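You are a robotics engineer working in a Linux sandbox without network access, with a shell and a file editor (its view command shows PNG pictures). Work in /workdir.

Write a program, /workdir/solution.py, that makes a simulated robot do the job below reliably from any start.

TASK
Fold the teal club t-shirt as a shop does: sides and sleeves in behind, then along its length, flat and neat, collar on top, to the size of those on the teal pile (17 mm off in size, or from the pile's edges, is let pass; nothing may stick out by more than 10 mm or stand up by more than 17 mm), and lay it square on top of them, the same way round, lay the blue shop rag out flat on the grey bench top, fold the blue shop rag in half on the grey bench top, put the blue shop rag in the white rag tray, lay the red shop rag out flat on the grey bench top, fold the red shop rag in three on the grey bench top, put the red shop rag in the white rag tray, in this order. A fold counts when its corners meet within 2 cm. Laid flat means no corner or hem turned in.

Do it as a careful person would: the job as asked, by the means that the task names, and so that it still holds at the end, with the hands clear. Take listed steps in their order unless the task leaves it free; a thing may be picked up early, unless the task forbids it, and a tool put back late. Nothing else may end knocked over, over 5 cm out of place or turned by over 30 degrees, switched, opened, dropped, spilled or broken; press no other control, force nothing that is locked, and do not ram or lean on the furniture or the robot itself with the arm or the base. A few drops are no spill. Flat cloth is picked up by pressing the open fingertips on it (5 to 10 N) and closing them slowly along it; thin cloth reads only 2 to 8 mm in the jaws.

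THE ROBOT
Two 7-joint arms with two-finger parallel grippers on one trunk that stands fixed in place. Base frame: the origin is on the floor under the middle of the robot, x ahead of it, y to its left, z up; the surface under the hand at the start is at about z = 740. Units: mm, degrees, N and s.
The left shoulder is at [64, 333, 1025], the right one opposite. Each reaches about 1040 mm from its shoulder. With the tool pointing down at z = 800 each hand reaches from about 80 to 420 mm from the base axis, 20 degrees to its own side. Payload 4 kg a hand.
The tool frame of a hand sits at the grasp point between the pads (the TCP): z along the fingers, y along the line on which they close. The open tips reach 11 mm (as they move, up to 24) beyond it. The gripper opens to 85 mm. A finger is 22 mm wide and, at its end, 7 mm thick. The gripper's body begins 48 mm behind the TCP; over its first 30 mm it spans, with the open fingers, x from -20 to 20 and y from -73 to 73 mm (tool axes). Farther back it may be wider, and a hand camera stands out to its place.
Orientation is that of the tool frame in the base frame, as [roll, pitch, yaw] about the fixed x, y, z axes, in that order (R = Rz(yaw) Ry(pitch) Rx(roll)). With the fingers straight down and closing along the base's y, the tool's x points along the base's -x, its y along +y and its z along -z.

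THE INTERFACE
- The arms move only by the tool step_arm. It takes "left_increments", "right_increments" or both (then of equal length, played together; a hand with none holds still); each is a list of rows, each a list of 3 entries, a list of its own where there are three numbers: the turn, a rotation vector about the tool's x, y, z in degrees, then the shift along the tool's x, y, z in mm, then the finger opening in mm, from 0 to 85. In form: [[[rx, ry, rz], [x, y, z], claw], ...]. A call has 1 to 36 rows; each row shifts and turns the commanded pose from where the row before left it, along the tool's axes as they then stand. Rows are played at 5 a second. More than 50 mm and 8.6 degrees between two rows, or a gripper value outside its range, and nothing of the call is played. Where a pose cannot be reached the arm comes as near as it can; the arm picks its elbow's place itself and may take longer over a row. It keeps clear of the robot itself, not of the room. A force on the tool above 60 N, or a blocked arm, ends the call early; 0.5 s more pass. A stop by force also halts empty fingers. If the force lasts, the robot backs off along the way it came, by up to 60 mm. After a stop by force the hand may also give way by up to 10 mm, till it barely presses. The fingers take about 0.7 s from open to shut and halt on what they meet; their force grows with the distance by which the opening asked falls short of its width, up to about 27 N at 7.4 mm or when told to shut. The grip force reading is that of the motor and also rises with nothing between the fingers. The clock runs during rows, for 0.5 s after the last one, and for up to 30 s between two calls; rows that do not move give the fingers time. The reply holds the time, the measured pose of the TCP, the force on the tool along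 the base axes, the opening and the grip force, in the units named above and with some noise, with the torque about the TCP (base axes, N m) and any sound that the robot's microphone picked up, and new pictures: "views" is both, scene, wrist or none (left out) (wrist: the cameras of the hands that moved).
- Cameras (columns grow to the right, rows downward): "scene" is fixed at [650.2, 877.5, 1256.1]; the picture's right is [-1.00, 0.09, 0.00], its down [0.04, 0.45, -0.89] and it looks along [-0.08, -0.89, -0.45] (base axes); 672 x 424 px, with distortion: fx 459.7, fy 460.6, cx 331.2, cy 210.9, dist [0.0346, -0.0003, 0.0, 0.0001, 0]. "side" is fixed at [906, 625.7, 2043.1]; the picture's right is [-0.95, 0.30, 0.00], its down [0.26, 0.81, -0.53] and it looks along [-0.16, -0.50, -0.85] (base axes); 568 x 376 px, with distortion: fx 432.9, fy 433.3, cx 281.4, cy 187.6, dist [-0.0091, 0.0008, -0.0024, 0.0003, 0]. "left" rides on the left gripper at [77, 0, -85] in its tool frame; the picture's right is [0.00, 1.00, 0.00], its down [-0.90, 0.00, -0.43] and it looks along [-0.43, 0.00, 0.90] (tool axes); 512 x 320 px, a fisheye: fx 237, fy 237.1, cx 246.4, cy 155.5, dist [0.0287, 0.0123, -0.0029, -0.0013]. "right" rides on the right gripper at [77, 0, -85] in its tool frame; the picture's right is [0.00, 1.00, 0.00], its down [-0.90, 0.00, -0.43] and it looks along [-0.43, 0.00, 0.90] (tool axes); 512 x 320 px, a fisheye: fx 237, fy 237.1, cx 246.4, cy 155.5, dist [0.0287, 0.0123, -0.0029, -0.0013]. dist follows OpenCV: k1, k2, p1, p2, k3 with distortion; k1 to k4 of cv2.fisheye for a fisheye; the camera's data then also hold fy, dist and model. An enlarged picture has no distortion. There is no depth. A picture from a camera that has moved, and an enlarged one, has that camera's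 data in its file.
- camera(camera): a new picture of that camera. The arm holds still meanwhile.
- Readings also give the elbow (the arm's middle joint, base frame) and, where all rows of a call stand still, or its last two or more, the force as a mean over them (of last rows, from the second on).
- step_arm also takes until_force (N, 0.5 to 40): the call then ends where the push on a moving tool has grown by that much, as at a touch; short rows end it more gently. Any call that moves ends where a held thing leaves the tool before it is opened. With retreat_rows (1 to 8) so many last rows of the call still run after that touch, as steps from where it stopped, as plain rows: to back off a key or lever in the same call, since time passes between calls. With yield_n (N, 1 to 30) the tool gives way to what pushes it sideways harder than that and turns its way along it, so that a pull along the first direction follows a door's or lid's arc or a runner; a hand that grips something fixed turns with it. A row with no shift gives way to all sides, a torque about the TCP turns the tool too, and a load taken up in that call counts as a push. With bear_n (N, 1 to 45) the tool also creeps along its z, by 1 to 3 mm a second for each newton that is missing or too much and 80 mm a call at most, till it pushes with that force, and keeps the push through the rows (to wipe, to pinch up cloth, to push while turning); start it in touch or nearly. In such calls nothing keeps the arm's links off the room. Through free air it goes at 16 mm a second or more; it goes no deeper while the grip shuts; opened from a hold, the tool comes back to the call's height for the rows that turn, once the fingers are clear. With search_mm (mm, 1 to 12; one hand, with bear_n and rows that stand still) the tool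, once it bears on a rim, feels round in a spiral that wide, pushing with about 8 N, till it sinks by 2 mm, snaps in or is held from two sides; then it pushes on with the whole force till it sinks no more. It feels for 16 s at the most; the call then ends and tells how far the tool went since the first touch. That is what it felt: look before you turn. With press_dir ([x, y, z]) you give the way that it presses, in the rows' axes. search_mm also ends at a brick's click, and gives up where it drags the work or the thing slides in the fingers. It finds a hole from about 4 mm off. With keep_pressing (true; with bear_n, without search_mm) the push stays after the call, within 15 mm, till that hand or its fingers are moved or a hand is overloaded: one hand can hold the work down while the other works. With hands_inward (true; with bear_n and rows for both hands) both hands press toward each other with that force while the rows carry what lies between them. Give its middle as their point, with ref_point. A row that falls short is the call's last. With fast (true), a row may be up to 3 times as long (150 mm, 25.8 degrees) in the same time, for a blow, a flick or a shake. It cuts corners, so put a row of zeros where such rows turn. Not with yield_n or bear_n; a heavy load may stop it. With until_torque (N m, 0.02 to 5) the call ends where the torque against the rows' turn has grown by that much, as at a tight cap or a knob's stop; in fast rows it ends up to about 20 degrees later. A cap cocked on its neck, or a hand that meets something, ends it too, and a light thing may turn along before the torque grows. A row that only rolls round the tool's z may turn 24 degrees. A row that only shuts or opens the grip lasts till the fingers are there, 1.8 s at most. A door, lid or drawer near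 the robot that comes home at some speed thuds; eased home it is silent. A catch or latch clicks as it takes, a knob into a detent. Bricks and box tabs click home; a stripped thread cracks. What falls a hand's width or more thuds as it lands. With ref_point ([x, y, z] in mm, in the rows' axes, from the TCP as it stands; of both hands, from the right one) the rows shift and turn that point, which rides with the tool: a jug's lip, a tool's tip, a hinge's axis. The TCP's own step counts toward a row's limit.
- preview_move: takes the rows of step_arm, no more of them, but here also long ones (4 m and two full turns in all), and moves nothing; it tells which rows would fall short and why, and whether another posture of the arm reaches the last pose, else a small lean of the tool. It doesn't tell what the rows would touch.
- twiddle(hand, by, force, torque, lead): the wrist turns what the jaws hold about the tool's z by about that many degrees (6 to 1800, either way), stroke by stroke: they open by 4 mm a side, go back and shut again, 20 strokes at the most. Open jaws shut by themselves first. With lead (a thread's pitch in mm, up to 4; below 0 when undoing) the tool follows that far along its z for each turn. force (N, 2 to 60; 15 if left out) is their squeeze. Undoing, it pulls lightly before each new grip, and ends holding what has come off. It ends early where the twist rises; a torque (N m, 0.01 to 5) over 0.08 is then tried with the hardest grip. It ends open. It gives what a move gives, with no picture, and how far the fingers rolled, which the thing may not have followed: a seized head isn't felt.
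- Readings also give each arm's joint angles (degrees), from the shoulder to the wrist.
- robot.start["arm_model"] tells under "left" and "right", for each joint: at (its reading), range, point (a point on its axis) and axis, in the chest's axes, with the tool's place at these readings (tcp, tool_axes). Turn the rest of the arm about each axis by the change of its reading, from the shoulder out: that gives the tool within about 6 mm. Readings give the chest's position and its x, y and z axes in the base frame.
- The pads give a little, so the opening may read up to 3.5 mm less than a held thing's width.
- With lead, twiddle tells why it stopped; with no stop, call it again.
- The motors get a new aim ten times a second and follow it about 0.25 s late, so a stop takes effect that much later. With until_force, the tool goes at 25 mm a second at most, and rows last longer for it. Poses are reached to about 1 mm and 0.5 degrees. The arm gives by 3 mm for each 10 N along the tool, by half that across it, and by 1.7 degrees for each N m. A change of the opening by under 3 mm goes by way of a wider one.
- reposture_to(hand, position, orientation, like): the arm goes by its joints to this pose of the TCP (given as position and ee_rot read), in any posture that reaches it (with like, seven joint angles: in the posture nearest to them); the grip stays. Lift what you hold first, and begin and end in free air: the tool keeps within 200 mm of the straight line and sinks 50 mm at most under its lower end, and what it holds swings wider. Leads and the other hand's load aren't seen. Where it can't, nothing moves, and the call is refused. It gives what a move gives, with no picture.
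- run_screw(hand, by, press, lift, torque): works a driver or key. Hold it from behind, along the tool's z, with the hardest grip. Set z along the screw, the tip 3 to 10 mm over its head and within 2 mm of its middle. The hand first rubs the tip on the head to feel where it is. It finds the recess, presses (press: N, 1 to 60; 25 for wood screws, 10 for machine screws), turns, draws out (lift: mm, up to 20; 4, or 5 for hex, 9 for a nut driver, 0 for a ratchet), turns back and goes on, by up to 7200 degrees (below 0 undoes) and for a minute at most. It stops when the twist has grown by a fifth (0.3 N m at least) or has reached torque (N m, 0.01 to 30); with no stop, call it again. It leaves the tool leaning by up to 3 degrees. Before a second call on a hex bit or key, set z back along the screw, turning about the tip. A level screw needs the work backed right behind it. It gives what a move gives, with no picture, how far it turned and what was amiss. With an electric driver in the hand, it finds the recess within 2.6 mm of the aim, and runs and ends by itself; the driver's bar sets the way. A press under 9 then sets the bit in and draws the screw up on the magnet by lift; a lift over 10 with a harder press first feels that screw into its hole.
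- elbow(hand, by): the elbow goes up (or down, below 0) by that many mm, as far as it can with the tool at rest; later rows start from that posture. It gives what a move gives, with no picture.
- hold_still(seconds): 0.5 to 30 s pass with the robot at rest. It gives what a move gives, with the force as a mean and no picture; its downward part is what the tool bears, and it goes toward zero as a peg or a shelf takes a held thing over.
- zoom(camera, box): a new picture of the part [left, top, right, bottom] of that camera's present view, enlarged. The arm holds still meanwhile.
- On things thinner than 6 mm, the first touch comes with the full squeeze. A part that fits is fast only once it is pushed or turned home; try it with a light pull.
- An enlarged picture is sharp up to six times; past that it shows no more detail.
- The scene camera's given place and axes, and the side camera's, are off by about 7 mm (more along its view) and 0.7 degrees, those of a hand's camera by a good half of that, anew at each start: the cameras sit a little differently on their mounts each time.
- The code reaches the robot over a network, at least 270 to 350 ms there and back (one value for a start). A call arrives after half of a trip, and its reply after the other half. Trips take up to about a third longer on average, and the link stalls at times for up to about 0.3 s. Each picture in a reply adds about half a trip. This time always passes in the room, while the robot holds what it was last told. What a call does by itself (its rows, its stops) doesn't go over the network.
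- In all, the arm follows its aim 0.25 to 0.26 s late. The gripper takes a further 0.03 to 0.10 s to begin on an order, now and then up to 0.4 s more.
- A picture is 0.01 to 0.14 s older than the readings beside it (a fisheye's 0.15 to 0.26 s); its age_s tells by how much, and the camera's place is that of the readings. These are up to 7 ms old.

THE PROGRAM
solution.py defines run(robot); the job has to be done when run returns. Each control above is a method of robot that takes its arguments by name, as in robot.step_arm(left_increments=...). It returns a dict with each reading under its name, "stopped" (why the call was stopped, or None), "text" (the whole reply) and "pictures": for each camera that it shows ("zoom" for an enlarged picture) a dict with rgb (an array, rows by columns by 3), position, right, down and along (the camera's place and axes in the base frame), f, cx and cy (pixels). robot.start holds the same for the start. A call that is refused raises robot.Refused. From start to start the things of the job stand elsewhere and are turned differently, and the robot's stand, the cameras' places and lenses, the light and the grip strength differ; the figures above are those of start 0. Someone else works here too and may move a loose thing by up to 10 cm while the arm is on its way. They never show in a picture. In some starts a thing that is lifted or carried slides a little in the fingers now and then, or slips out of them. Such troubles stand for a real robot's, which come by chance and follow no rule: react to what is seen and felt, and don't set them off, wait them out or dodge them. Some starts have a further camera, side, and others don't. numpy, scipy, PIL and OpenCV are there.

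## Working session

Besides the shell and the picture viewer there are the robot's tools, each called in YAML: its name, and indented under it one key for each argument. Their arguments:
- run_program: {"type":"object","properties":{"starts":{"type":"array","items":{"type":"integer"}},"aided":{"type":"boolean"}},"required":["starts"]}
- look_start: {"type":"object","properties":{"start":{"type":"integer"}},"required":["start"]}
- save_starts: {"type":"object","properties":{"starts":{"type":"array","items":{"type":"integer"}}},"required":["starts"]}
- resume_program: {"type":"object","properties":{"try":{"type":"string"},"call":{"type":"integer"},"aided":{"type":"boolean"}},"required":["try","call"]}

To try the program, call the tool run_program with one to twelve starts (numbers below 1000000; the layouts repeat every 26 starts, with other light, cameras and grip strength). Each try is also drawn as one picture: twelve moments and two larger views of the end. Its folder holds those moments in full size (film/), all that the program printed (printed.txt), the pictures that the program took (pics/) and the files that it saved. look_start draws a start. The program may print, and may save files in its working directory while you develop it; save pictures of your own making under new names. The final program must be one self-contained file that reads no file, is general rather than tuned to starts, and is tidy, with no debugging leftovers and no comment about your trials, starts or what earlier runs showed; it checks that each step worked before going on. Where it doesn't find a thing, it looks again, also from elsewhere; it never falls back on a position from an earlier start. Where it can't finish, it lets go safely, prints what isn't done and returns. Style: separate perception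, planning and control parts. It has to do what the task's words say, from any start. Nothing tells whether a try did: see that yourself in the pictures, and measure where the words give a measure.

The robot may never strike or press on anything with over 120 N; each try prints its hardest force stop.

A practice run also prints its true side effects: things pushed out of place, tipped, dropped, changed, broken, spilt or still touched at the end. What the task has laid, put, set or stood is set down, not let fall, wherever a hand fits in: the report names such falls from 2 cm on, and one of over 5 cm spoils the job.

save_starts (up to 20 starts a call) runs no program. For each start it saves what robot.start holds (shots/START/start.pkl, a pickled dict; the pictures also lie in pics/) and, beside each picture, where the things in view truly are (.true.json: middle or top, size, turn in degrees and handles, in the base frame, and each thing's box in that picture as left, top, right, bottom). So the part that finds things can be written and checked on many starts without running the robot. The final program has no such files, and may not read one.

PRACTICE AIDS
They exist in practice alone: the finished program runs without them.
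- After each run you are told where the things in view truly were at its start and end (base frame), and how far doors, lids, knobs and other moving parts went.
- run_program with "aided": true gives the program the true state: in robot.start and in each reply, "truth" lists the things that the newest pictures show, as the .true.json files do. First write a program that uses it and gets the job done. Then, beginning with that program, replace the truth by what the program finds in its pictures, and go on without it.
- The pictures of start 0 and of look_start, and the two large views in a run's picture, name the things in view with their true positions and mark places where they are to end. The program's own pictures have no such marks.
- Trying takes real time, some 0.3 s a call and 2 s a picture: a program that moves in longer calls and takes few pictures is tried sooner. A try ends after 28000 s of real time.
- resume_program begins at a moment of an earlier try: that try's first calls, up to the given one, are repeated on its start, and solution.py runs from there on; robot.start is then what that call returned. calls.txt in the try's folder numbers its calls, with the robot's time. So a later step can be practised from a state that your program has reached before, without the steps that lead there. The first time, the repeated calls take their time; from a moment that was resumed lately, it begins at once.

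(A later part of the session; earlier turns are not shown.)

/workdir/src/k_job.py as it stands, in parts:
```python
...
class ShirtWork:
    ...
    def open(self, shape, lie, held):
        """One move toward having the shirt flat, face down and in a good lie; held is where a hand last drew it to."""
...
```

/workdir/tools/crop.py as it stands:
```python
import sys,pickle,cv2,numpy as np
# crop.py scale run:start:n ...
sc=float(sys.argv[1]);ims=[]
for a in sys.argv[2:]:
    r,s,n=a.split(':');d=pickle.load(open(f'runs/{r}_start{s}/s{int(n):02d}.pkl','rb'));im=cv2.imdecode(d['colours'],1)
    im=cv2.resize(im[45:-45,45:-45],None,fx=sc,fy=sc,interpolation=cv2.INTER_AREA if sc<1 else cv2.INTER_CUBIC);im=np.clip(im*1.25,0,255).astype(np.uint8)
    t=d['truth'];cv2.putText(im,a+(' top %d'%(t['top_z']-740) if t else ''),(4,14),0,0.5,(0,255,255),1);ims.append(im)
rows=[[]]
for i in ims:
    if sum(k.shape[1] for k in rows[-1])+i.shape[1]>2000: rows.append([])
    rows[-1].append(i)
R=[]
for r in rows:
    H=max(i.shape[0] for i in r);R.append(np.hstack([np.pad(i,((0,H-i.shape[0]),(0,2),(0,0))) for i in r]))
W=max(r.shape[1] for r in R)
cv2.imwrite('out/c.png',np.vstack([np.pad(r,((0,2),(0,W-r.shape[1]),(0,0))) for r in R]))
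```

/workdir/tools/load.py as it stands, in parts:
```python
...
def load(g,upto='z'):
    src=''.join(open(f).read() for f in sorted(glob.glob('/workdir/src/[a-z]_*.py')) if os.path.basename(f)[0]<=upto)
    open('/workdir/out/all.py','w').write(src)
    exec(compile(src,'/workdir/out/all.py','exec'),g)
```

View /workdir/out/m1.png

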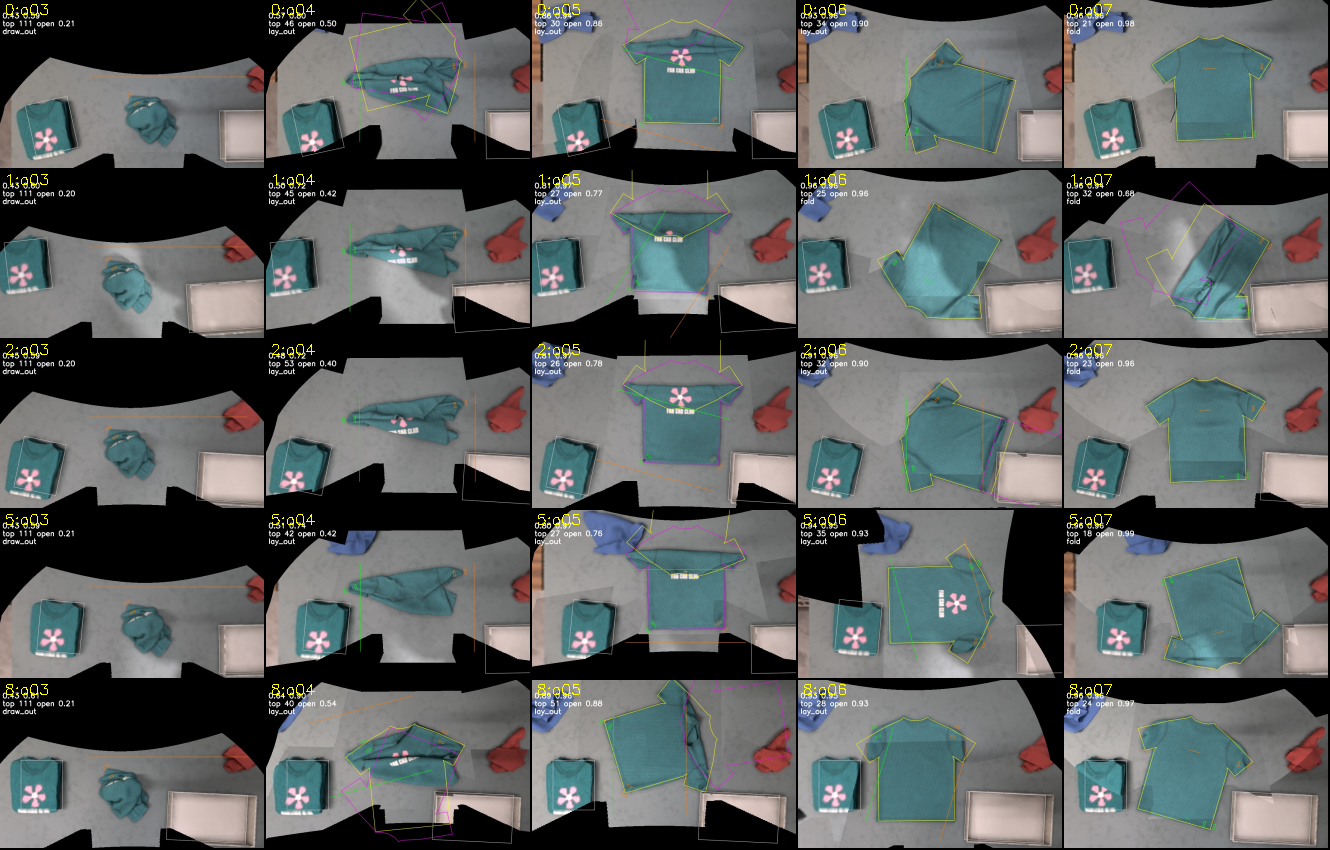

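View /workdir/out/m.png

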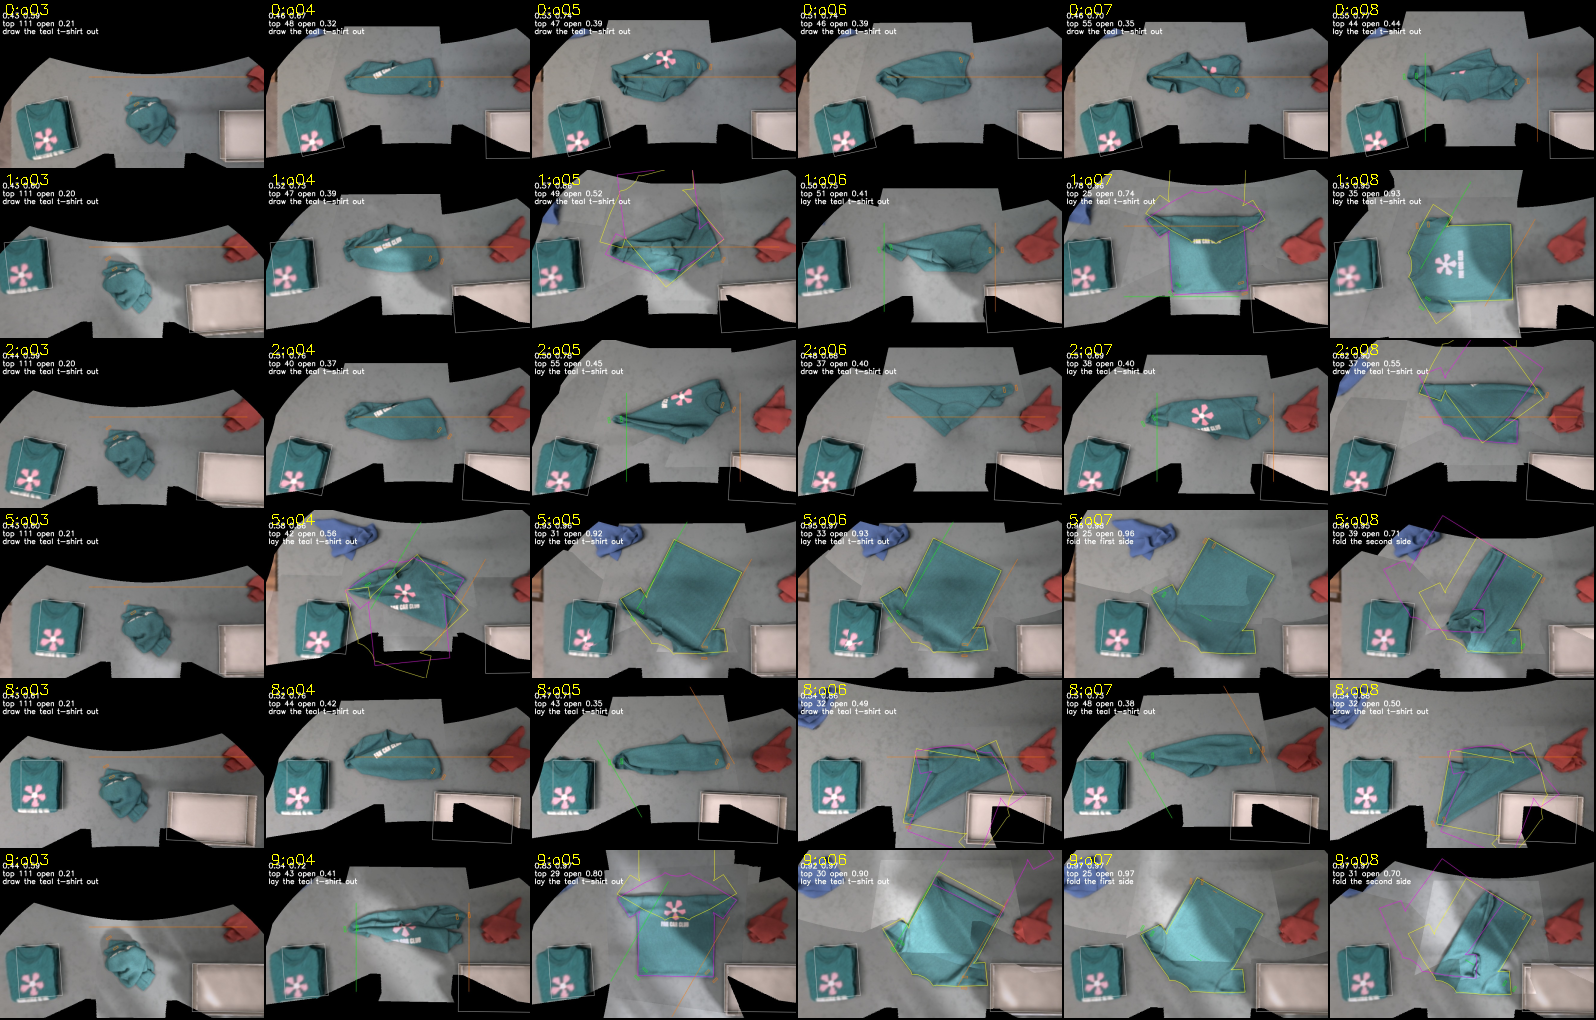

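```bash
cd /workdir; for s in 0 1 2 3 5 7 8 9 11 14 15 19; do echo -n "$s: "; grep -A14 '^LOOK 3 ' runs/022_start$s/log.txt | grep -E 'PLAN|PINCHED|AGAIN' | tr '\n' ' ' | cut -c1-200; echo; done; for s in 0 1 2 5 8; do echo -n "$s: "; grep -A14 '^LOOK 3 ' runs/011_start$s/log.txt | grep -E 'PLAN|PINCHED|AGAIN' | tr '\n' ' ' | cut -c1-200; echo; done; grep '^LOOK 3 ' runs/022_start0/log.txt; python3 tools/crop.py 2.2 022:0:3 022:9:3 022:8:3
```

```text
0: PLAN draw the teal t-shirt out #22 r [498. 104.] [126.  -0.   0.] -> [580. 280.] [126.  12.  14.] PINCHED 2.1 

1: PLAN draw the teal t-shirt out #24 r [521. 194.] [122.  -0.   0.] -> [580. 280.] [122.  12.  14.] PINCHED 2.4 

2: PLAN draw the teal t-shirt out #24 r [525. 191.] [125.  -0.   0.] -> [580. 280.] [125.  12.  14.] PINCHED 2.3 

3: PLAN draw the teal t-shirt out #22 l [536. 116.] [119.  -0.   0.] -> [ 640. -240.] [119.  15. -15.] AGAIN [('left', 1.8)] PINCHED 3.9 

5: PLAN draw the teal t-shirt out #22 r [505. 116.] [123.  -0.   0.] -> [580. 280.] [123.  12.  14.] PINCHED 2.0 

7: PLAN draw the teal t-shirt out #22 r [543. 161.] [120.  -0.   0.] -> [580. 280.] [120.  12.  14.] AGAIN [('right', 1.8)] PINCHED 4.6 

8: PLAN draw the teal t-shirt out #22 r [530. 203.] [119.  -0.   0.] -> [580. 280.] [119.  12.  14.] PINCHED 2.7 

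9: PLAN draw the teal t-shirt out #24 r [524. 190.] [124.  -0.   0.] -> [580. 280.] [124.  12.  14.] PINCHED 2.0 

11: PLAN draw the teal t-shirt out #22 r [525. 185.] [129.  -0.   0.] -> [580. 280.] [129.  12.  14.] PINCHED 2.4 

14: PLAN draw the teal t-shirt out #22 l [558. 178.] [120.  -0.   0.] -> [ 720. -200.] [120.  21. -17.] PINCHED 2.1 

15: PLAN draw the teal t-shirt out #22 r [474. 199.] [133.  -0.   0.] -> [580. 280.] [133.  12.  14.] AGAIN [('right', 1.8)] PINCHED 4.4 

19: PLAN draw the teal t-shirt out #22 r [499. 197.] [129.  -0.   0.] -> [580. 280.] [129.  12.  14.] PINCHED 2.7 

0: PLAN draw_out #22 r [498. 104.] [126.  -0.   0.] -> [580. 280.] [126.  12.  14.] 

1: PLAN draw_out #24 r [521. 194.] [121.  -0.   0.] -> [580. 280.] [121.  12.  14.] PLAN lay_out #32 l [563. 316.] [188.  -0.  -0.] -> [680. 301.] [179.   0.   0.] r [ 636. -170.] [188.  -0.  -0.] -> [ 6

2: PLAN draw_out #24 r [525. 191.] [126.  -0.   0.] -> [580. 280.] [126.  12.  14.] PLAN lay_out #32 l [567. 316.] [185.  -0.  -0.] -> [680. 261.] [177.   0.   0.] r [ 635. -172.] [189.  -0.  -0.] -> [ 6

5: PLAN draw_out #22 r [505. 115.] [120.  -0.   0.] -> [580. 280.] [120.  12.  14.] PLAN lay_out #30 l [568. 310.] [198.  -0.  -0.] -> [680. 257.] [190.   0.   0.] r [ 642. -169.] [189.  -0.  -0.] -> [ 6

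8: PLAN draw_out #22 r [530. 203.] [119.  -0.   0.] -> [580. 280.] [119.  12.  14.] 

LOOK 3 teal t 55.7 area 30486 views 2 [[396.0, 103.0, 741.0], [411.0, 32.0, 741.0], [314.0, -33.0, 741.0], [479.0, 86.0, 741.0]] [393.0, -61.0, 745.0] open 0.21 top 851.0
```

View /workdir/out/c.png

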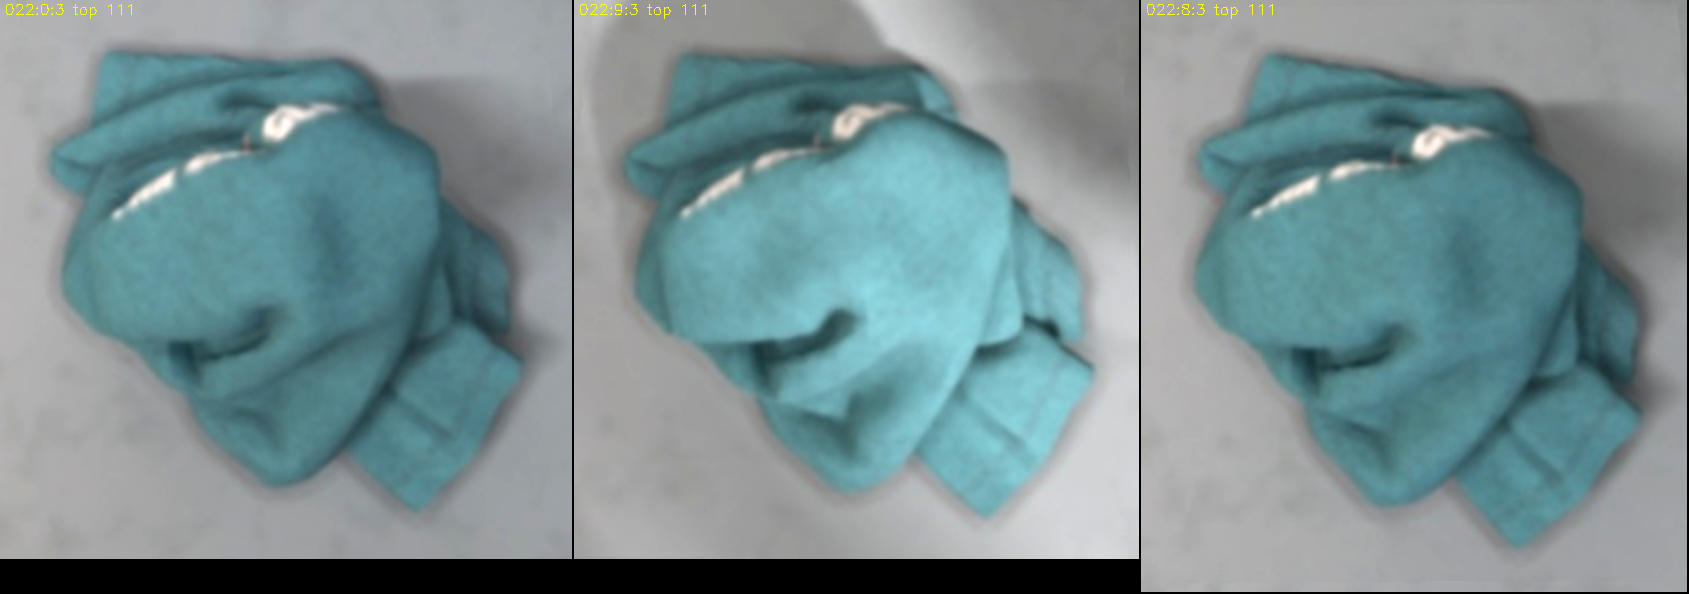

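```bash
cd /workdir; python3 tools/crop.py 0.8 022:5:8 022:5:9 022:5:10 022:5:11 022:9:8 022:9:9 022:9:10 022:9:11 022:11:10 022:11:11 022:11:12 022:11:13 022:14:7 022:14:8 022:14:9 022:14:10 022:14:11 022:15:12 022:15:13 022:15:14 022:15:15 022:3:10 022:3:11 022:3:12; for s in 5 9 11 14 15; do echo $s; grep -E '^BOX|CREASE' runs/022_start$s/log.txt | head -5; done
```

```text
5
CREASE [82.5 85.5 82.5 82.5 83.5 84.5 85.5 84.5 84.5 82.5 81.5 77.5]
BOX [526.5  15. ] 146.7 [431.3 184.3]
BOX [438.5  73.9] 141.6 [212.8 196.2]
BOX [416.7 389.8] -6.4 [221.5 205.8] [ 6.3 -5.6] -1.3525923204270782
BOX [412.   10.2] 178.8 [136.8 270. ]
9
CREASE [68.5 66.5 65.5 64.5 66.5 65.5 65.5 64.5 64.5 61.5 57.5 52.5]
BOX [523.7  57.9] 147.6 [439.  179.2]
BOX [437.6 110.3] 145.4 [218.2 192.3]
BOX [389.3 487.5] 5.0 [217.9 196. ] [-1.6  2.4] 0.3547575872259756
11
CREASE [75.5 73.5 71.5 70.5 71.5 72.5 72.5 73.5 72.5 72.5 69.5 65.5]
BOX [499.1  60.4] 146.6 [431.6 188.8]
BOX [410.5 112.7] 140.4 [215.5 192.9]
BOX [419.2 470.2] -32.8 [206.6 207.1] [17.1 -6.5] -3.3090722361297935
14
CREASE [51.5 52.5 54.5 54.5 57.5 59.5 60.5 61.5 62.5 58.5 55.5 49.5]
BOX [539.  187.2] -1.9 [432.8 168.4]
BOX [658.9 190.6] -2.1 [224.2 185.8]
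BOX [542.5 139.9] -88.5 [218.8 203.9]
BOX [410.  494.6] -1.9 [227.1 211.1] [-12.4   5.6] -2.3214087952563887
15
CREASE [53.5 55.5 55.5 54.5 56.5 59.5 61.5 64.5 61.5 53.5 44.5 44.1]
BOX [519.2 101.9] 142.4 [426.8 184.8]
BOX [433.3 170.3] 150.9 [220.5 201.6]
BOX [503.6 538.4] -2.2 [237.5 213.9] [4.2 3.8] 1.9015603881885568
BOX [418.8  64.6] -179.5 [134.8 272.7]
```

View /workdir/out/c.png

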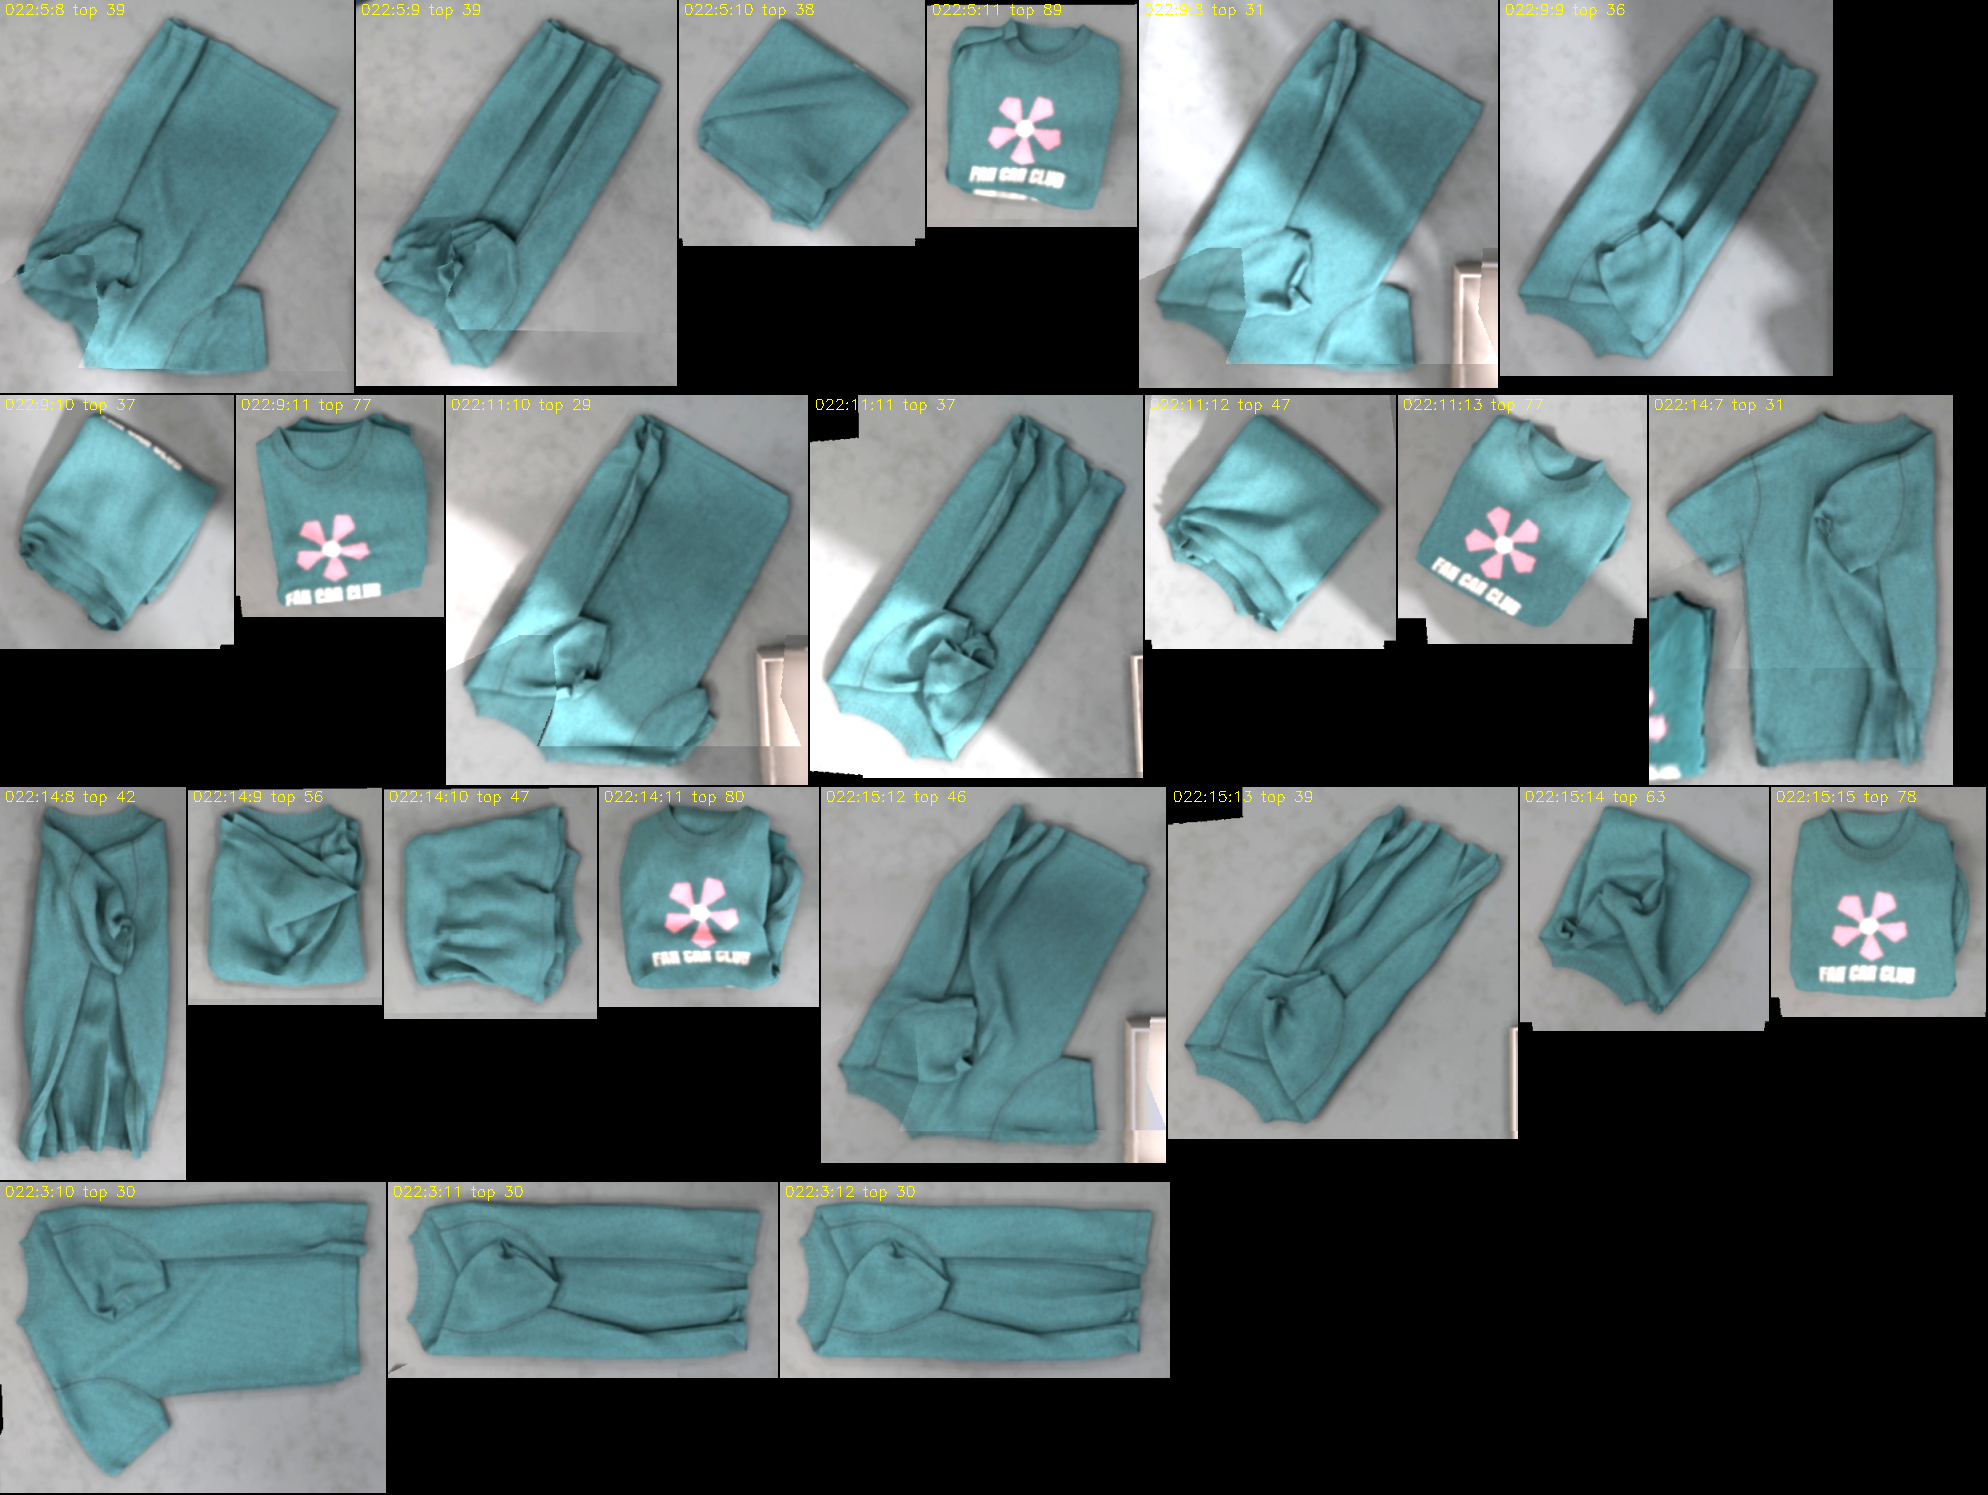

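```bash
cd /workdir; python3 - <<'E'
import pickle
for s,n in((5,11),(9,10),(9,11),(11,13),(14,11),(15,15),(9,7)):
    d=pickle.load(open(f'runs/022_start{s}/s{n:02d}.pkl','rb'));print(s,n,d['truth'])
E
cat shots/9/pics/000_scene.true.json | head -c 2500; echo; sed -n 1,30p src/f_fit.py; grep -A22 'PLAN fold the hem' runs/022_start3/log.txt | cut -c1-260; grep -B3 -A8 'TROUBLE the hands cannot fold' runs/022_start1/log.txt | cut -c1-200;  grep LIES runs/022_start*/log.txt | cut -c1-200
```

```text
5 11 {'name': 'teal club t-shirt', 'centre': [408.0, 392.0, 795.0], 'corners': [[298.0, 318.0, 811.0], [498.0, 281.0, 781.0], [513.0, 478.0, 787.0], [328.0, 492.0, 794.0]], 'top_z': 829.0, 'own_corners': [[505.0, 463.0, 784.0], [469.0, 324.0, 788.0], [439.0, 398.0, 787.0], [447.0, 371.0, 793.0]], 'lies_open': 0.29, 'neck': [520.0, 373.0, 783.0]}
9 10 {'name': 'teal club t-shirt', 'centre': [454.0, 98.0, 753.0], 'corners': [[310.0, 98.0, 755.0], [485.0, -19.0, 765.0], [579.0, 129.0, 746.0], [409.0, 222.0, 749.0]], 'top_z': 777.0, 'own_corners': [[364.0, 183.0, 744.0], [318.0, 127.0, 748.0], [460.0, 122.0, 756.0], [429.0, 51.0, 750.0]], 'lies_open': 0.27, 'neck': [379.0, 160.0, 742.0]}
9 11 {'name': 'teal club t-shirt', 'centre': [370.0, 488.0, 794.0], 'corners': [[268.0, 567.0, 794.0], [288.0, 397.0, 800.0], [472.0, 417.0, 807.0], [464.0, 591.0, 785.0]], 'top_z': 817.0, 'own_corners': [[454.0, 542.0, 805.0], [466.0, 437.0, 808.0], [401.0, 506.0, 787.0], [400.0, 438.0, 802.0]], 'lies_open': 0.28, 'neck': [474.0, 514.0, 796.0]}
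11 13 {'name': 'teal club t-shirt', 'centre': [404.0, 484.0, 795.0], 'corners': [[281.0, 461.0, 793.0], [439.0, 347.0, 790.0], [544.0, 511.0, 793.0], [365.0, 614.0, 793.0]], 'top_z': 817.0, 'own_corners': [[515.0, 483.0, 790.0], [418.0, 358.0, 768.0], [408.0, 449.0, 789.0], [421.0, 438.0, 792.0]], 'lies_open': 0.3, 'neck': [503.0, 433.0, 783.0]}
14 11 {'name': 'teal club t-shirt', 'centre': [402.0, 508.0, 793.0], 'corners': [[312.0, 414.0, 805.0], [509.0, 419.0, 794.0], [510.0, 594.0, 758.0], [308.0, 583.0, 808.0]], 'top_z': 820.0, 'own_corners': [[434.0, 576.0, 766.0], [459.0, 387.0, 783.0], [412.0, 522.0, 788.0], [480.0, 509.0, 788.0]], 'lies_open': 0.3, 'neck': [523.0, 498.0, 772.0]}
15 15 {'name': 'teal club t-shirt', 'centre': [490.0, 545.0, 796.0], 'corners': [[402.0, 640.0, 801.0], [399.0, 444.0, 793.0], [599.0, 456.0, 788.0], [604.0, 637.0, 780.0]], 'top_z': 818.0, 'own_corners': [[539.0, 636.0, 771.0], [562.0, 459.0, 786.0], [513.0, 580.0, 801.0], [524.0, 519.0, 800.0]], 'lies_open': 0.31, 'neck': [613.0, 551.0, 782.0]}
9 7 {'name': 'teal club t-shirt', 'centre': [513.0, 67.0, 743.0], 'corners': [[303.0, -98.0, 747.0], [632.0, -181.0, 744.0], [778.0, 90.0, 746.0], [536.0, 325.0, 749.0]], 'top_z': 765.0, 'own_corners': [[778.0, 89.0, 757.0], [632.0, -181.0, 744.0], [303.0, -98.0, 747.0], [535.0, 322.0, 756.0]], 'lies_open': 0.97, 'neck': [343.0, 158.0, 742.0]}
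{"time_s": 0.0, "things": [{"name": "teal club t-shirt", "centre": [431.0, 111.0, 772.0], "corners": [[317.0, 54.0, 748.0], [395.0, 9.0, 742.0], [524.0, 190.0, 743.0], [473.0, 216.0, 744.0]], "top_z": 851.0, "own_corners": [[419.0, 189.0, 741.0], [434.0, 118.0, 741.0], [336.0, 54.0, 741.0], [503.0, 172.0, 741.0]], "lies_open": 0.21, "neck": [415.0, 26.0, 745.0], "box": [304, 225, 433, 311]}, {"name": "blue shop rag", "centre": [627.0, 501.0, 756.0], "corners": [[517.0, 531.0, 754.0], [551.0, 403.0, 741.0], [712.0, 467.0, 741.0], [697.0, 576.0, 741.0]], "top_z": 791.0, "own_corners": [[677.0, 425.0, 741.0], [665.0, 538.0, 741.0], [523.0, 516.0, 741.0], [551.0, 403.0, 741.0]], "lies_open": 0.31, "box": [55, 339, 226, 428]}, {"name": "grey bench top", "top": [610.0, 90.0, 740.0], "size": [1220.0, 820.0], "yaw": -90.0}, {"name": "white rag tray", "top": [327.0, -319.0, 744.0], "size": [320.0, 190.0], "yaw": -90.0}, {"name": "red shop rag", "centre": [587.0, -344.0, 761.0], "corners": [[515.0, -318.0, 741.0], [567.0, -408.0, 752.0], [706.0, -402.0, 752.0], [583.0, -266.0, 757.0]], "top_z": 800.0, "own_corners": [[575.0, -344.0, 741.0], [520.0, -306.0, 761.0], [517.0, -348.0, 768.0], [706.0, -402.0, 752.0]], "lies_open": 0.22, "box": [333, 165, 391, 201]}, {"name": "white rag tray", "centre": [327.0, -319.0, 754.0], "size": [330.0, 200.0, 28.0], "yaw": -90.0, "tilt": 0, "foot_top_z": [740.0, 768.0], "box": [405, 173, 511, 243]}]}


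# ======================================================================================
# Perception: how a cloth lies
# ======================================================================================
# A pattern is a cloth's outline when it lies flat. The shirt's points are (down from
# the collar, across from the middle); a rag's are measured from its middle.

SHIRT_HALF = [(14, 0), (11, 28), (0, 51), (9, 60), (45, 138), (110, 249), (189, 194), (163, 153), (178, 158), (431, 157)]
SHIRT = np.array(SHIRT_HALF + [(down, -across) for down, across in SHIRT_HALF[:0:-1]], float)
SHIRT_LENGTH = SHIRT[:, 0].max()
RAG_SIDE = 272.0
RAG = RAG_SIDE / 2 * np.array([(1, 1), (1, -1), (-1, -1), (-1, 1)], float)


def rotated(points, degrees):
    axis = direction(degrees)
    return np.asarray(points, float) @ np.array([axis, left_of(axis)])


class Lie:
    """A pattern on the bench; with a crease (bearing, offset), what lies beyond that line is folded over."""

    def __init__(self, pattern, x, y, angle, *crease):
        self.pattern, self.origin, self.angle = pattern, np.array([x, y], float), angle
        self.normal, self.offset = (direction(crease[0]), crease[1]) if crease else (np.zeros(2), 1e4)
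        self.creased = bool(crease)
        self.score = 0.0

    def spread(self, points):
PLAN fold the hem up #98 l [ 443. -204.] [178.   0.   0.] -> [453. 157.] [178.  -1. -30.] r [ 587. -217.] [178. -15.   0.] -> [598. 162.] [178.  -4.  15.]
  #99 reposture_to 0  t 303.2 l [ 443 -196  890] F[ 0.8  0.6 -1.4] w84.9 q[54 55  1]
  #100 reposture_to 0  t 308.9 r [ 498 -298  890] F[ 1.1  0.1 -0.2] w85.0 q[ 2 37 -2]
  #101 step_arm 4  t 310.6 l [ 452 -205  802] F[-0.2  1.9 35.1] w40.2 q[55 57  2]
TROUBLE an arm fell short
  #102 step_arm 18  t 315.0 l [ 412  390 1093] F[ 0.3  0.1 -0.2] w85.2 q[ 4  9 12] r [ 436   -9 1086] F[-0.3 -0.6  0.2] w85.2 q[38 17 -9]
  #103 step_arm 11  t 318.1 l [ 440   -2 1042] F[ 0.4 -0.6  0.1] w85.2 q[42 22 -5] r [ 391 -401 1079] F[0.7 0.  0.3] w85.2 q[ 0  3 13]
  #104 camera left  t 
  #105 zoom left  t 
LOOK 12 teal t 318.1 area 79519 views 2 [[543.0, -208.0, 754.0], [474.0, -198.0, 754.0], [568.0, 113.0, 762.0], [496.0, 115.0, 758.0]] [525.0, 210.0, 742.0] open 0.52 top 770.0
PLAN draw the teal t-shirt out #105 r [ 609. -221.] [216.  -0.   0.] -> [840. 120.] [216.  31.  18.]
  #106 step_arm 14  t 324.2 l [ 390  401 1078] F[-0.3  0.2  0.1] w85.2 q[ 1  4 14] r [ 601 -212  769] F[-0.5 -0.9  0.3] w44.5 q[13 50  2]
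  #107 step_arm 11 {'bear_n': 7} t 328.5 r [ 602 -209  768] F[0.1 1.4 5.9] w3.2 q[13 50  1]
PINCHED 3.2
  #108 step_arm 36  t 336.5 r [828  66 782] F[-0.1  0.   0.2] w3.2 q[28 74  3]
  #109 step_arm 2  t 337.8 r [829 112 770] F[ 0.4 -0.5  4.6] w3.2 q[31 76  4]
LAID 3.2
  #110 step_arm 7  t 340.8 r [828 130 819] F[-0.4  0.3 -1.2] w20.3 q[32 75  5]
  #111 step_arm 19  t 345.7 l [ 713   -6 1036] F[-0.3 -0.3  0.3] w85.2 q[31 51  6] r [ 389 -400 1080] F[ 0.2 -0.4  0.7] w85.0 q[-6  3  6]
  #112 camera left  t 
  #113 zoom left  t 
LOOK 13 teal t 345.7 area 54671 views 2 [[831.0, 110.0, 766.0], [866.0, -90.0, 770.0], [706.0, -242.0, 741.0], [794.0, -118.0, 741.0]] [865.0, -254.0, 745.0] open 0.37 top 782.0
VAR blue var=V4 zb=0 cw=44 cd=34 cunroll=True dip=0 0.8
LOOK 10 teal t 319.3 area 101226 views 3 [[714.0, 7.0, 769.0], [650.0, -159.0, 751.0], [336.0, -97.0, 752.0], [408.0, 64.0, 756.0]] [348.0, 143.0, 742.0] open 0.67 top 779.0
CREASE [54.5 53.5 50.5 50.5 51.5 51.5 51.5 50.5 48.5 45.5 43.5 41.4]
FIT flat 0.961 creased 0.953 False
TROUBLE the hands cannot fold the second side
  #95 step_arm 14  t 326.3 l [ 391  400 1081] F[0.1 0.3 0. ] w85.2 q[ 8  4 22] r [ 498  -36 1219] F[ 0.2  0.8 -0.5] w85.1 q[  6  32 -58]
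  #96 camera right  t 
  #97 zoom right  t 
LOOK 11 teal t 326.3 area 101057 views 2 [[714.0, 7.0, 769.0], [650.0, -159.0, 751.0], [336.0, -97.0, 752.0], [408.0, 64.0, 756.0]] [348.0, 143.0, 742.0] open 0.67 top 779.0
PLAN draw the teal t-shirt out #97 l [741.  -0.] [ 92.   1. -15.] -> [840. 240.] [92. 15. -2.]
  #98 step_arm 17  t 333.7 l [730   5 775] F[-0.4 -0.1 -0.9] w44.3 q[19 74 -4] r [ 389 -378 1079] F[-0.3 -0.4  0.5] w85.1 q[-64   9 -63]
  #99 step_arm 11 {'bear_n': 7} t 342.2 l [732   2 771] F[-0.4  0.1  8.8] w7.9 q[19 74 -4]
PINCHED 7.9
runs/022_start0/log.txt:LIES 188:320,-40,15 234:300,40,0 201:340,-100,30 204:320,100,-15 257:360,0,15
runs/022_start1/log.txt:LIES 286:360,20,15 217:340,180,-30 inf:380,-40,30 274:400,180,-45 272:320,60,15 371:360,100,0
runs/022_start11/log.txt:LIES 321:380,180,-45 276:320,180,-30 311:440,220,-60 280:360,240,-45 356:360,20,15
runs/022_start14/log.txt:LIES inf:480,320,-45 inf:460,60,45 inf:560,340,-60 inf:560,-20,60 inf:420,260,-30 inf:660,300,-75 inf:560,40,60 inf:620,-20,75 inf:640,380,-75 inf:660,-60,75 inf:680,240,-75 i
runs/022_start15/log.txt:LIES 228:340,200,-30 270:400,200,-45 302:360,60,15 251:280,200,-30 inf:360,0,30 292:320,100,15
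runs/022_start19/log.txt:LIES inf:400,280,-45 386:560,260,-75 inf:600,220,-75 inf:560,-120,60 inf:660,220,-75 inf:660,-160,75 inf:460,-40,45 inf:360,60,30 inf:420,0,45 402:480,240,-60 inf:500,-100,45 
runs/022_start2/log.txt:LIES 256:340,140,-30 316:340,0,15 296:380,180,-45 262:280,140,-30 inf:360,-60,30 243:320,200,-30
runs/022_start3/log.txt:LIES 182:300,-40,15 221:260,20,0 214:340,40,-15 inf:340,-80,30 181:340,100,-30 186:360,180,-45
runs/022_start5/log.txt:LIES 184:320,-40,15 240:300,20,0 183:340,120,-30 205:340,-100,30 185:360,180,-45
runs/022_start7/log.txt:LIES 189:340,-80,30 231:340,-20,15 237:380,-120,45 188:300,20,15 292:340,60,0
runs/022_start8/log.txt:LIES 255:400,260,-45 283:480,240,-60 inf:400,40,30 inf:460,-40,45 inf:460,300,-60 294:540,280,-75 329:560,220,-75 inf:540,-120,60 inf:460,20,45 291:540,340,-75
runs/022_start9/log.txt:LIES 261:360,0,15 207:340,160,-30 238:320,40,15 inf:380,-60,30 369:360,80,0 217:380,200,-45
```

```bash
cd /workdir; python3 tools/crop.py 0.85 022:1:25 022:1:26 022:1:27 022:7:24 022:7:25 022:8:25 022:8:26 022:8:27 022:14:21 022:14:22 022:14:23 022:0:18 022:0:19 022:1:20 022:1:21 022:3:17 022:3:18 022:5:16 022:5:17 022:7:19 022:7:20 022:8:18 022:8:19 022:14:16 022:14:17 022:15:21 022:15:22 022:9:14 022:9:15 022:9:16;  python3 - <<'E'
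import pickle,numpy as np
for s,n in((1,26),(1,27),(7,25),(8,26),(8,27),(14,22),(14,23)):
    d=pickle.load(open(f'runs/022_start{s}/s{n:02d}.pkl','rb'));t=d['truth'];print(s,n,t['own_corners'],t['corners'],t['top_z'])
E
grep -E 'FLAWS' runs/022_start9/log.txt; for s in 1 8 14; do grep -A14 'PLAN put the red' runs/022_start$s/log.txt | cut -c1-220 | grep -vE 'camera|zoom'; done
```

```text
1 26 [[383.0, 196.0, 741.0], [370.0, -72.0, 741.0], [452.0, -92.0, 760.0], [444.0, 181.0, 757.0]] [[359.0, 170.0, 757.0], [371.0, -89.0, 746.0], [452.0, -92.0, 760.0], [448.0, 193.0, 742.0]] 761.0
1 27 [[292.0, -97.0, 744.0], [330.0, -176.0, 748.0], [339.0, -427.0, 753.0], [368.0, -172.0, 751.0]] [[237.0, -155.0, 751.0], [339.0, -427.0, 753.0], [361.0, -402.0, 748.0], [319.0, -108.0, 760.0]] 777.0
7 25 [[452.0, -98.0, 750.0], [380.0, -106.0, 741.0], [375.0, 171.0, 741.0], [402.0, 163.0, 746.0]] [[342.0, 160.0, 750.0], [369.0, -109.0, 744.0], [466.0, -103.0, 743.0], [443.0, 171.0, 741.0]] 764.0
8 26 [[372.0, 258.0, 741.0], [351.0, -7.0, 741.0], [435.0, -12.0, 765.0], [465.0, 256.0, 763.0]] [[351.0, -7.0, 741.0], [436.0, -17.0, 741.0], [466.0, 259.0, 756.0], [372.0, 258.0, 741.0]] 765.0
8 27 [[291.0, -86.0, 749.0], [268.0, -335.0, 755.0], [368.0, -347.0, 764.0], [383.0, -84.0, 751.0]] [[268.0, -335.0, 755.0], [368.0, -347.0, 764.0], [383.0, -84.0, 751.0], [301.0, -74.0, 755.0]] 774.0
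14 22 [[425.0, 6.0, 758.0], [344.0, 13.0, 741.0], [342.0, 282.0, 741.0], [439.0, 273.0, 751.0]] [[342.0, 282.0, 741.0], [345.0, 7.0, 742.0], [431.0, 8.0, 741.0], [425.0, 287.0, 742.0]] 771.0
14 23 [[290.0, -243.0, 749.0], [282.0, -128.0, 745.0], [392.0, -10.0, 741.0], [539.0, -189.0, 754.0]] [[282.0, -128.0, 745.0], [290.0, -243.0, 749.0], [539.0, -189.0, 754.0], [405.0, -19.0, 748.0]] 793.0
FLAWS 0.982 [259.1 261.7 272.8 265.8] [np.float64(1.62), np.float64(1.1), np.float64(1.31), np.float64(1.16)]
FLAWS 0.982 [258.6 263.7 267.6 264. ] [np.float64(1.63), np.float64(1.1), np.float64(1.43), np.float64(1.14)]
FLAWS 0.976 [259.1 262.  268.5 259.4] [np.float64(1.67), np.float64(1.1), np.float64(1.33), np.float64(1.19)]
FLAWS 0.976 [263.7 255.8 263.3 259.9] [np.float64(1.15), np.float64(1.67), np.float64(1.23), np.float64(1.59)]
PLAN put the red rag in the tray #238 l [446. 136.] [92. -0.  0.] -> [ 338. -210.] [94.  0.  0.] r [453. -34.] [92. -0.  0.] -> [ 350. -380.] [94.  0.  0.]
  #239 step_arm 16  t 806.1 l [436 138 768] F[-0.1 -0.5  0.2] w44.4 q[38 40 16] r [443 -34 771] F[-0.1  1.1 -0.8] w44.2 q[55 46 28]
  #240 step_arm 11 {'bear_n': 7} t 810.0 l [437 137 767] F[ 0.6 -0.7  6.7] w12.5 q[37 40 15] r [444 -34 767] F[ 1.6 -0.4  5.2] w11.6 q[55 46 28]
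PINCHED 12.5 11.6
  #241 step_arm 36  t 818.0 l [ 304 -213  807] F[-0.4  0.5 -0.2] w12.3 q[75 53 18] r [ 314 -382  811] F[-0.2 -0.2  0.5] w10.9 q[17 24 37]
  #242 step_arm 4  t 819.6 l [ 338 -211  773] F[-0.6  0.4  3.6] w12.3 q[71 57 17] r [ 348 -380  774] F[ 0.3 -0.9  0.8] w10.9 q[11 32 28]
LAID 12.3 10.9
  #243 step_arm 7  t 822.2 l [ 348 -210  827] F[-0.3  0.1  0.2] w19.2 q[71 53 19] r [ 357 -380  831] F[-0.5  0.8  0.1] w19.8 q[22 25 42]
  #244 step_arm 2  t 823.6 l [ 349 -209  889] F[-0.1 -0.2 -1. ] w19.2 q[70 49 19] r [ 357 -380  890] F[-0.4 -0.7 -0.3] w19.8 q[31 16 50]
  #245 step_arm 3  t 825.8 l [356 -82 890] F[-0.6  0.2  0.2] w19.2 q[66 36 20] r [ 391 -379  890] F[ 0.1  0.6 -0.3] w19.8 q[29 20 48]
  #246 reposture_to 0  t 831.1 l [ 391  400 1080] F[-1.1 -0.5  0.2] w19.2 q[-8  4  5]
  #247 reposture_to 0  t 834.4 r [ 268 -296 1043] F[-0.8  0.3 -0.2] w19.8 q[ 11 -21  -1]
  #248 step_arm 2  t 836.2 l [ 390  400 1080] F[ 0.2 -1.2 -0.3] w84.9 q[-8  4  5] r [ 269 -296 1042] F[ 0.5 -0.3  0. ] w85.1 q[ 11 -20   0]
PLAN put the red rag in the tray #213 l [461. 204.] [84.  0.  0.] -> [ 345. -128.] [87.  0.  0.] r [443.  35.] [84.  0.  0.] -> [ 337. -297.] [87.  0.  0.]
  #214 step_arm 17  t 717.9 l [451 205 771] F[-0.4 -0.5  0.7] w44.4 q[35 40 24] r [430  38 770] F[ 0.2 -0.1  0.8] w44.9 q[40 48 -8]
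  #215 step_arm 11 {'bear_n': 7} t 726.3 l [453 206 767] F[ 0.4 -0.3  8.1] w7.4 q[34 40 23] r [432  38 767] F[ 2.  -0.9  6.3] w3.1 q[40 48 -7]
PINCHED 7.4 3.1
  #216 step_arm 36  t 734.5 l [ 307 -126  810] F[ 0.7 -2.  -0.4] w2.6 q[77 45 26] r [ 301 -297  809] F[ 0.8  3.3 -0.7] w2.7 q[ 8 21  0]
  #217 step_arm 4  t 736.1 l [ 342 -128  775] F[-0.3 -2.2  1.8] w2.6 q[72 50 24] r [ 335 -298  773] F[-0.9  1.1  3.9] w2.7 q[ 7 30  0]
LAID 2.6 2.7
  #218 step_arm 14 {'bear_n': 5} t 739.7 l [ 366 -130  769] F[-1.   0.3  4.6] w45.2 q[68 52 23] r [ 358 -300  770] F[-1.1  0.8  5.9] w45.5 q[ 6 32  1]
  #219 step_arm 1  t 740.9 l [ 365 -130  811] F[ 0.7 -0.9 -0.1] w44.3 q[70 48 24] r [ 360 -300  813] F[0.1 0.1 0.2] w44.3 q[ 7 24  2]
  #220 step_arm 16  t 745.1 l [ 389  401 1080] F[ 1.1 -0.1 -0.5] w84.7 q[32  4 48] r [ 268 -212 1044] F[ 0.8  0.6 -0.3] w85.4 q[ 22 -15 -10]
LOOK 27 red t 745.1 area 24279 views 2 [[291.0, -86.0, 749.0], [268.0, -335.0, 755.0], [368.0, -347.0, 764.0], [383.0, -84.0, 751.0]] None open 0.34 top 774.0
BOX [ 327.4 -214.1] 175.2 [ 83.5 277.5]
  #223 step_arm 3  t 747.9 l [ 390  400 1080] F[ 0.7 -0.9 -0.3] w84.7 q[32  4 48] r [ 269 -212 1042] F[ 0.   0.5 -0.4] w85.4 q[ 22 -15 -10]
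PLAN put the red rag in the tray #202 l [437. 228.] [269.  -0.   0.] -> [ 499. -158.] [195.   0.   0.] r [432.  58.] [269.  -0.   0.] -> [ 334. -199.] [195.   0.   0.]
  #203 step_arm 16  t 728.1 l [426 227 768] F[-0.2  0.  -0.2] w44.4 q[25 37 13] r [418  57 773] F[-0.7  0.5 -0.1] w44.0 q[ 30  52 -30]
  #204 step_arm 11 {'bear_n': 7} t 731.3 l [426 226 767] F[ 0.  -0.1  1.8] w12.2 q[26 37 13] r [420  59 767] F[0.5 0.3 1.4] w6.1 q[ 30  52 -29] stopped in row 9 (right hand): the held thing left the tool; the commanded p
  #205 step_arm 9 {'bear_n': 7} t 734.7 l [426 226 767] F[-1.7  0.   7.7] w10.0 q[25 37 13] r [420  60 766] F[0.  0.6 5.3] w2.4 q[ 30  52 -29]
PINCHED 10.0 2.4
  #206 step_arm 36  t 742.9 l [ 487 -112  817] F[-0.8 -0.8  0.3] w2.4 q[47 54  2] r [ 321 -155  820] F[0.4 1.1 0. ] w2.4 q[ 23  25 -14]
  #207 step_arm 6  t 745.0 l [ 498 -158  775] F[-1.1  0.4  4.6] w2.4 q[49 62  2] r [ 333 -200  774] F[1.6 0.8 1.3] w2.4 q[ 18  32 -10]
LAID 2.4 2.4
  #208 step_arm 14 {'bear_n': 5} t 748.6 l [ 505 -180  769] F[-0.4  1.9  6.5] w44.2 q[50 66  2] r [ 340 -221  770] F[0.3 1.5 5.6] w44.4 q[ 13  32 -10]
  #209 step_arm 1  t 750.4 l [ 505 -180  809] F[0.2 0.1 0. ] w43.7 q[50 64  2] r [ 340 -224  814] F[0.  0.2 0. ] w44.0 q[  9  25 -15]
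  #210 step_arm 17  t 755.4 l [ 388  400 1079] F[ 1.2 -1.4 -0.4] w85.5 q[ 3  3 16] r [ 382 -163 1042] F[-0.1 -0.3 -1. ] w85.2 q[ 11   3 -22]
LOOK 23 red t 755.4 area 38142 views 2 [[290.0, -243.0, 749.0], [282.0, -128.0, 745.0], [392.0, -10.0, 741.0], [539.0, -189.0, 754.0]] None open 0.51 top 793.0
BOX [ 387.9 -136.1] 111.9 [171.4 245.6]
```

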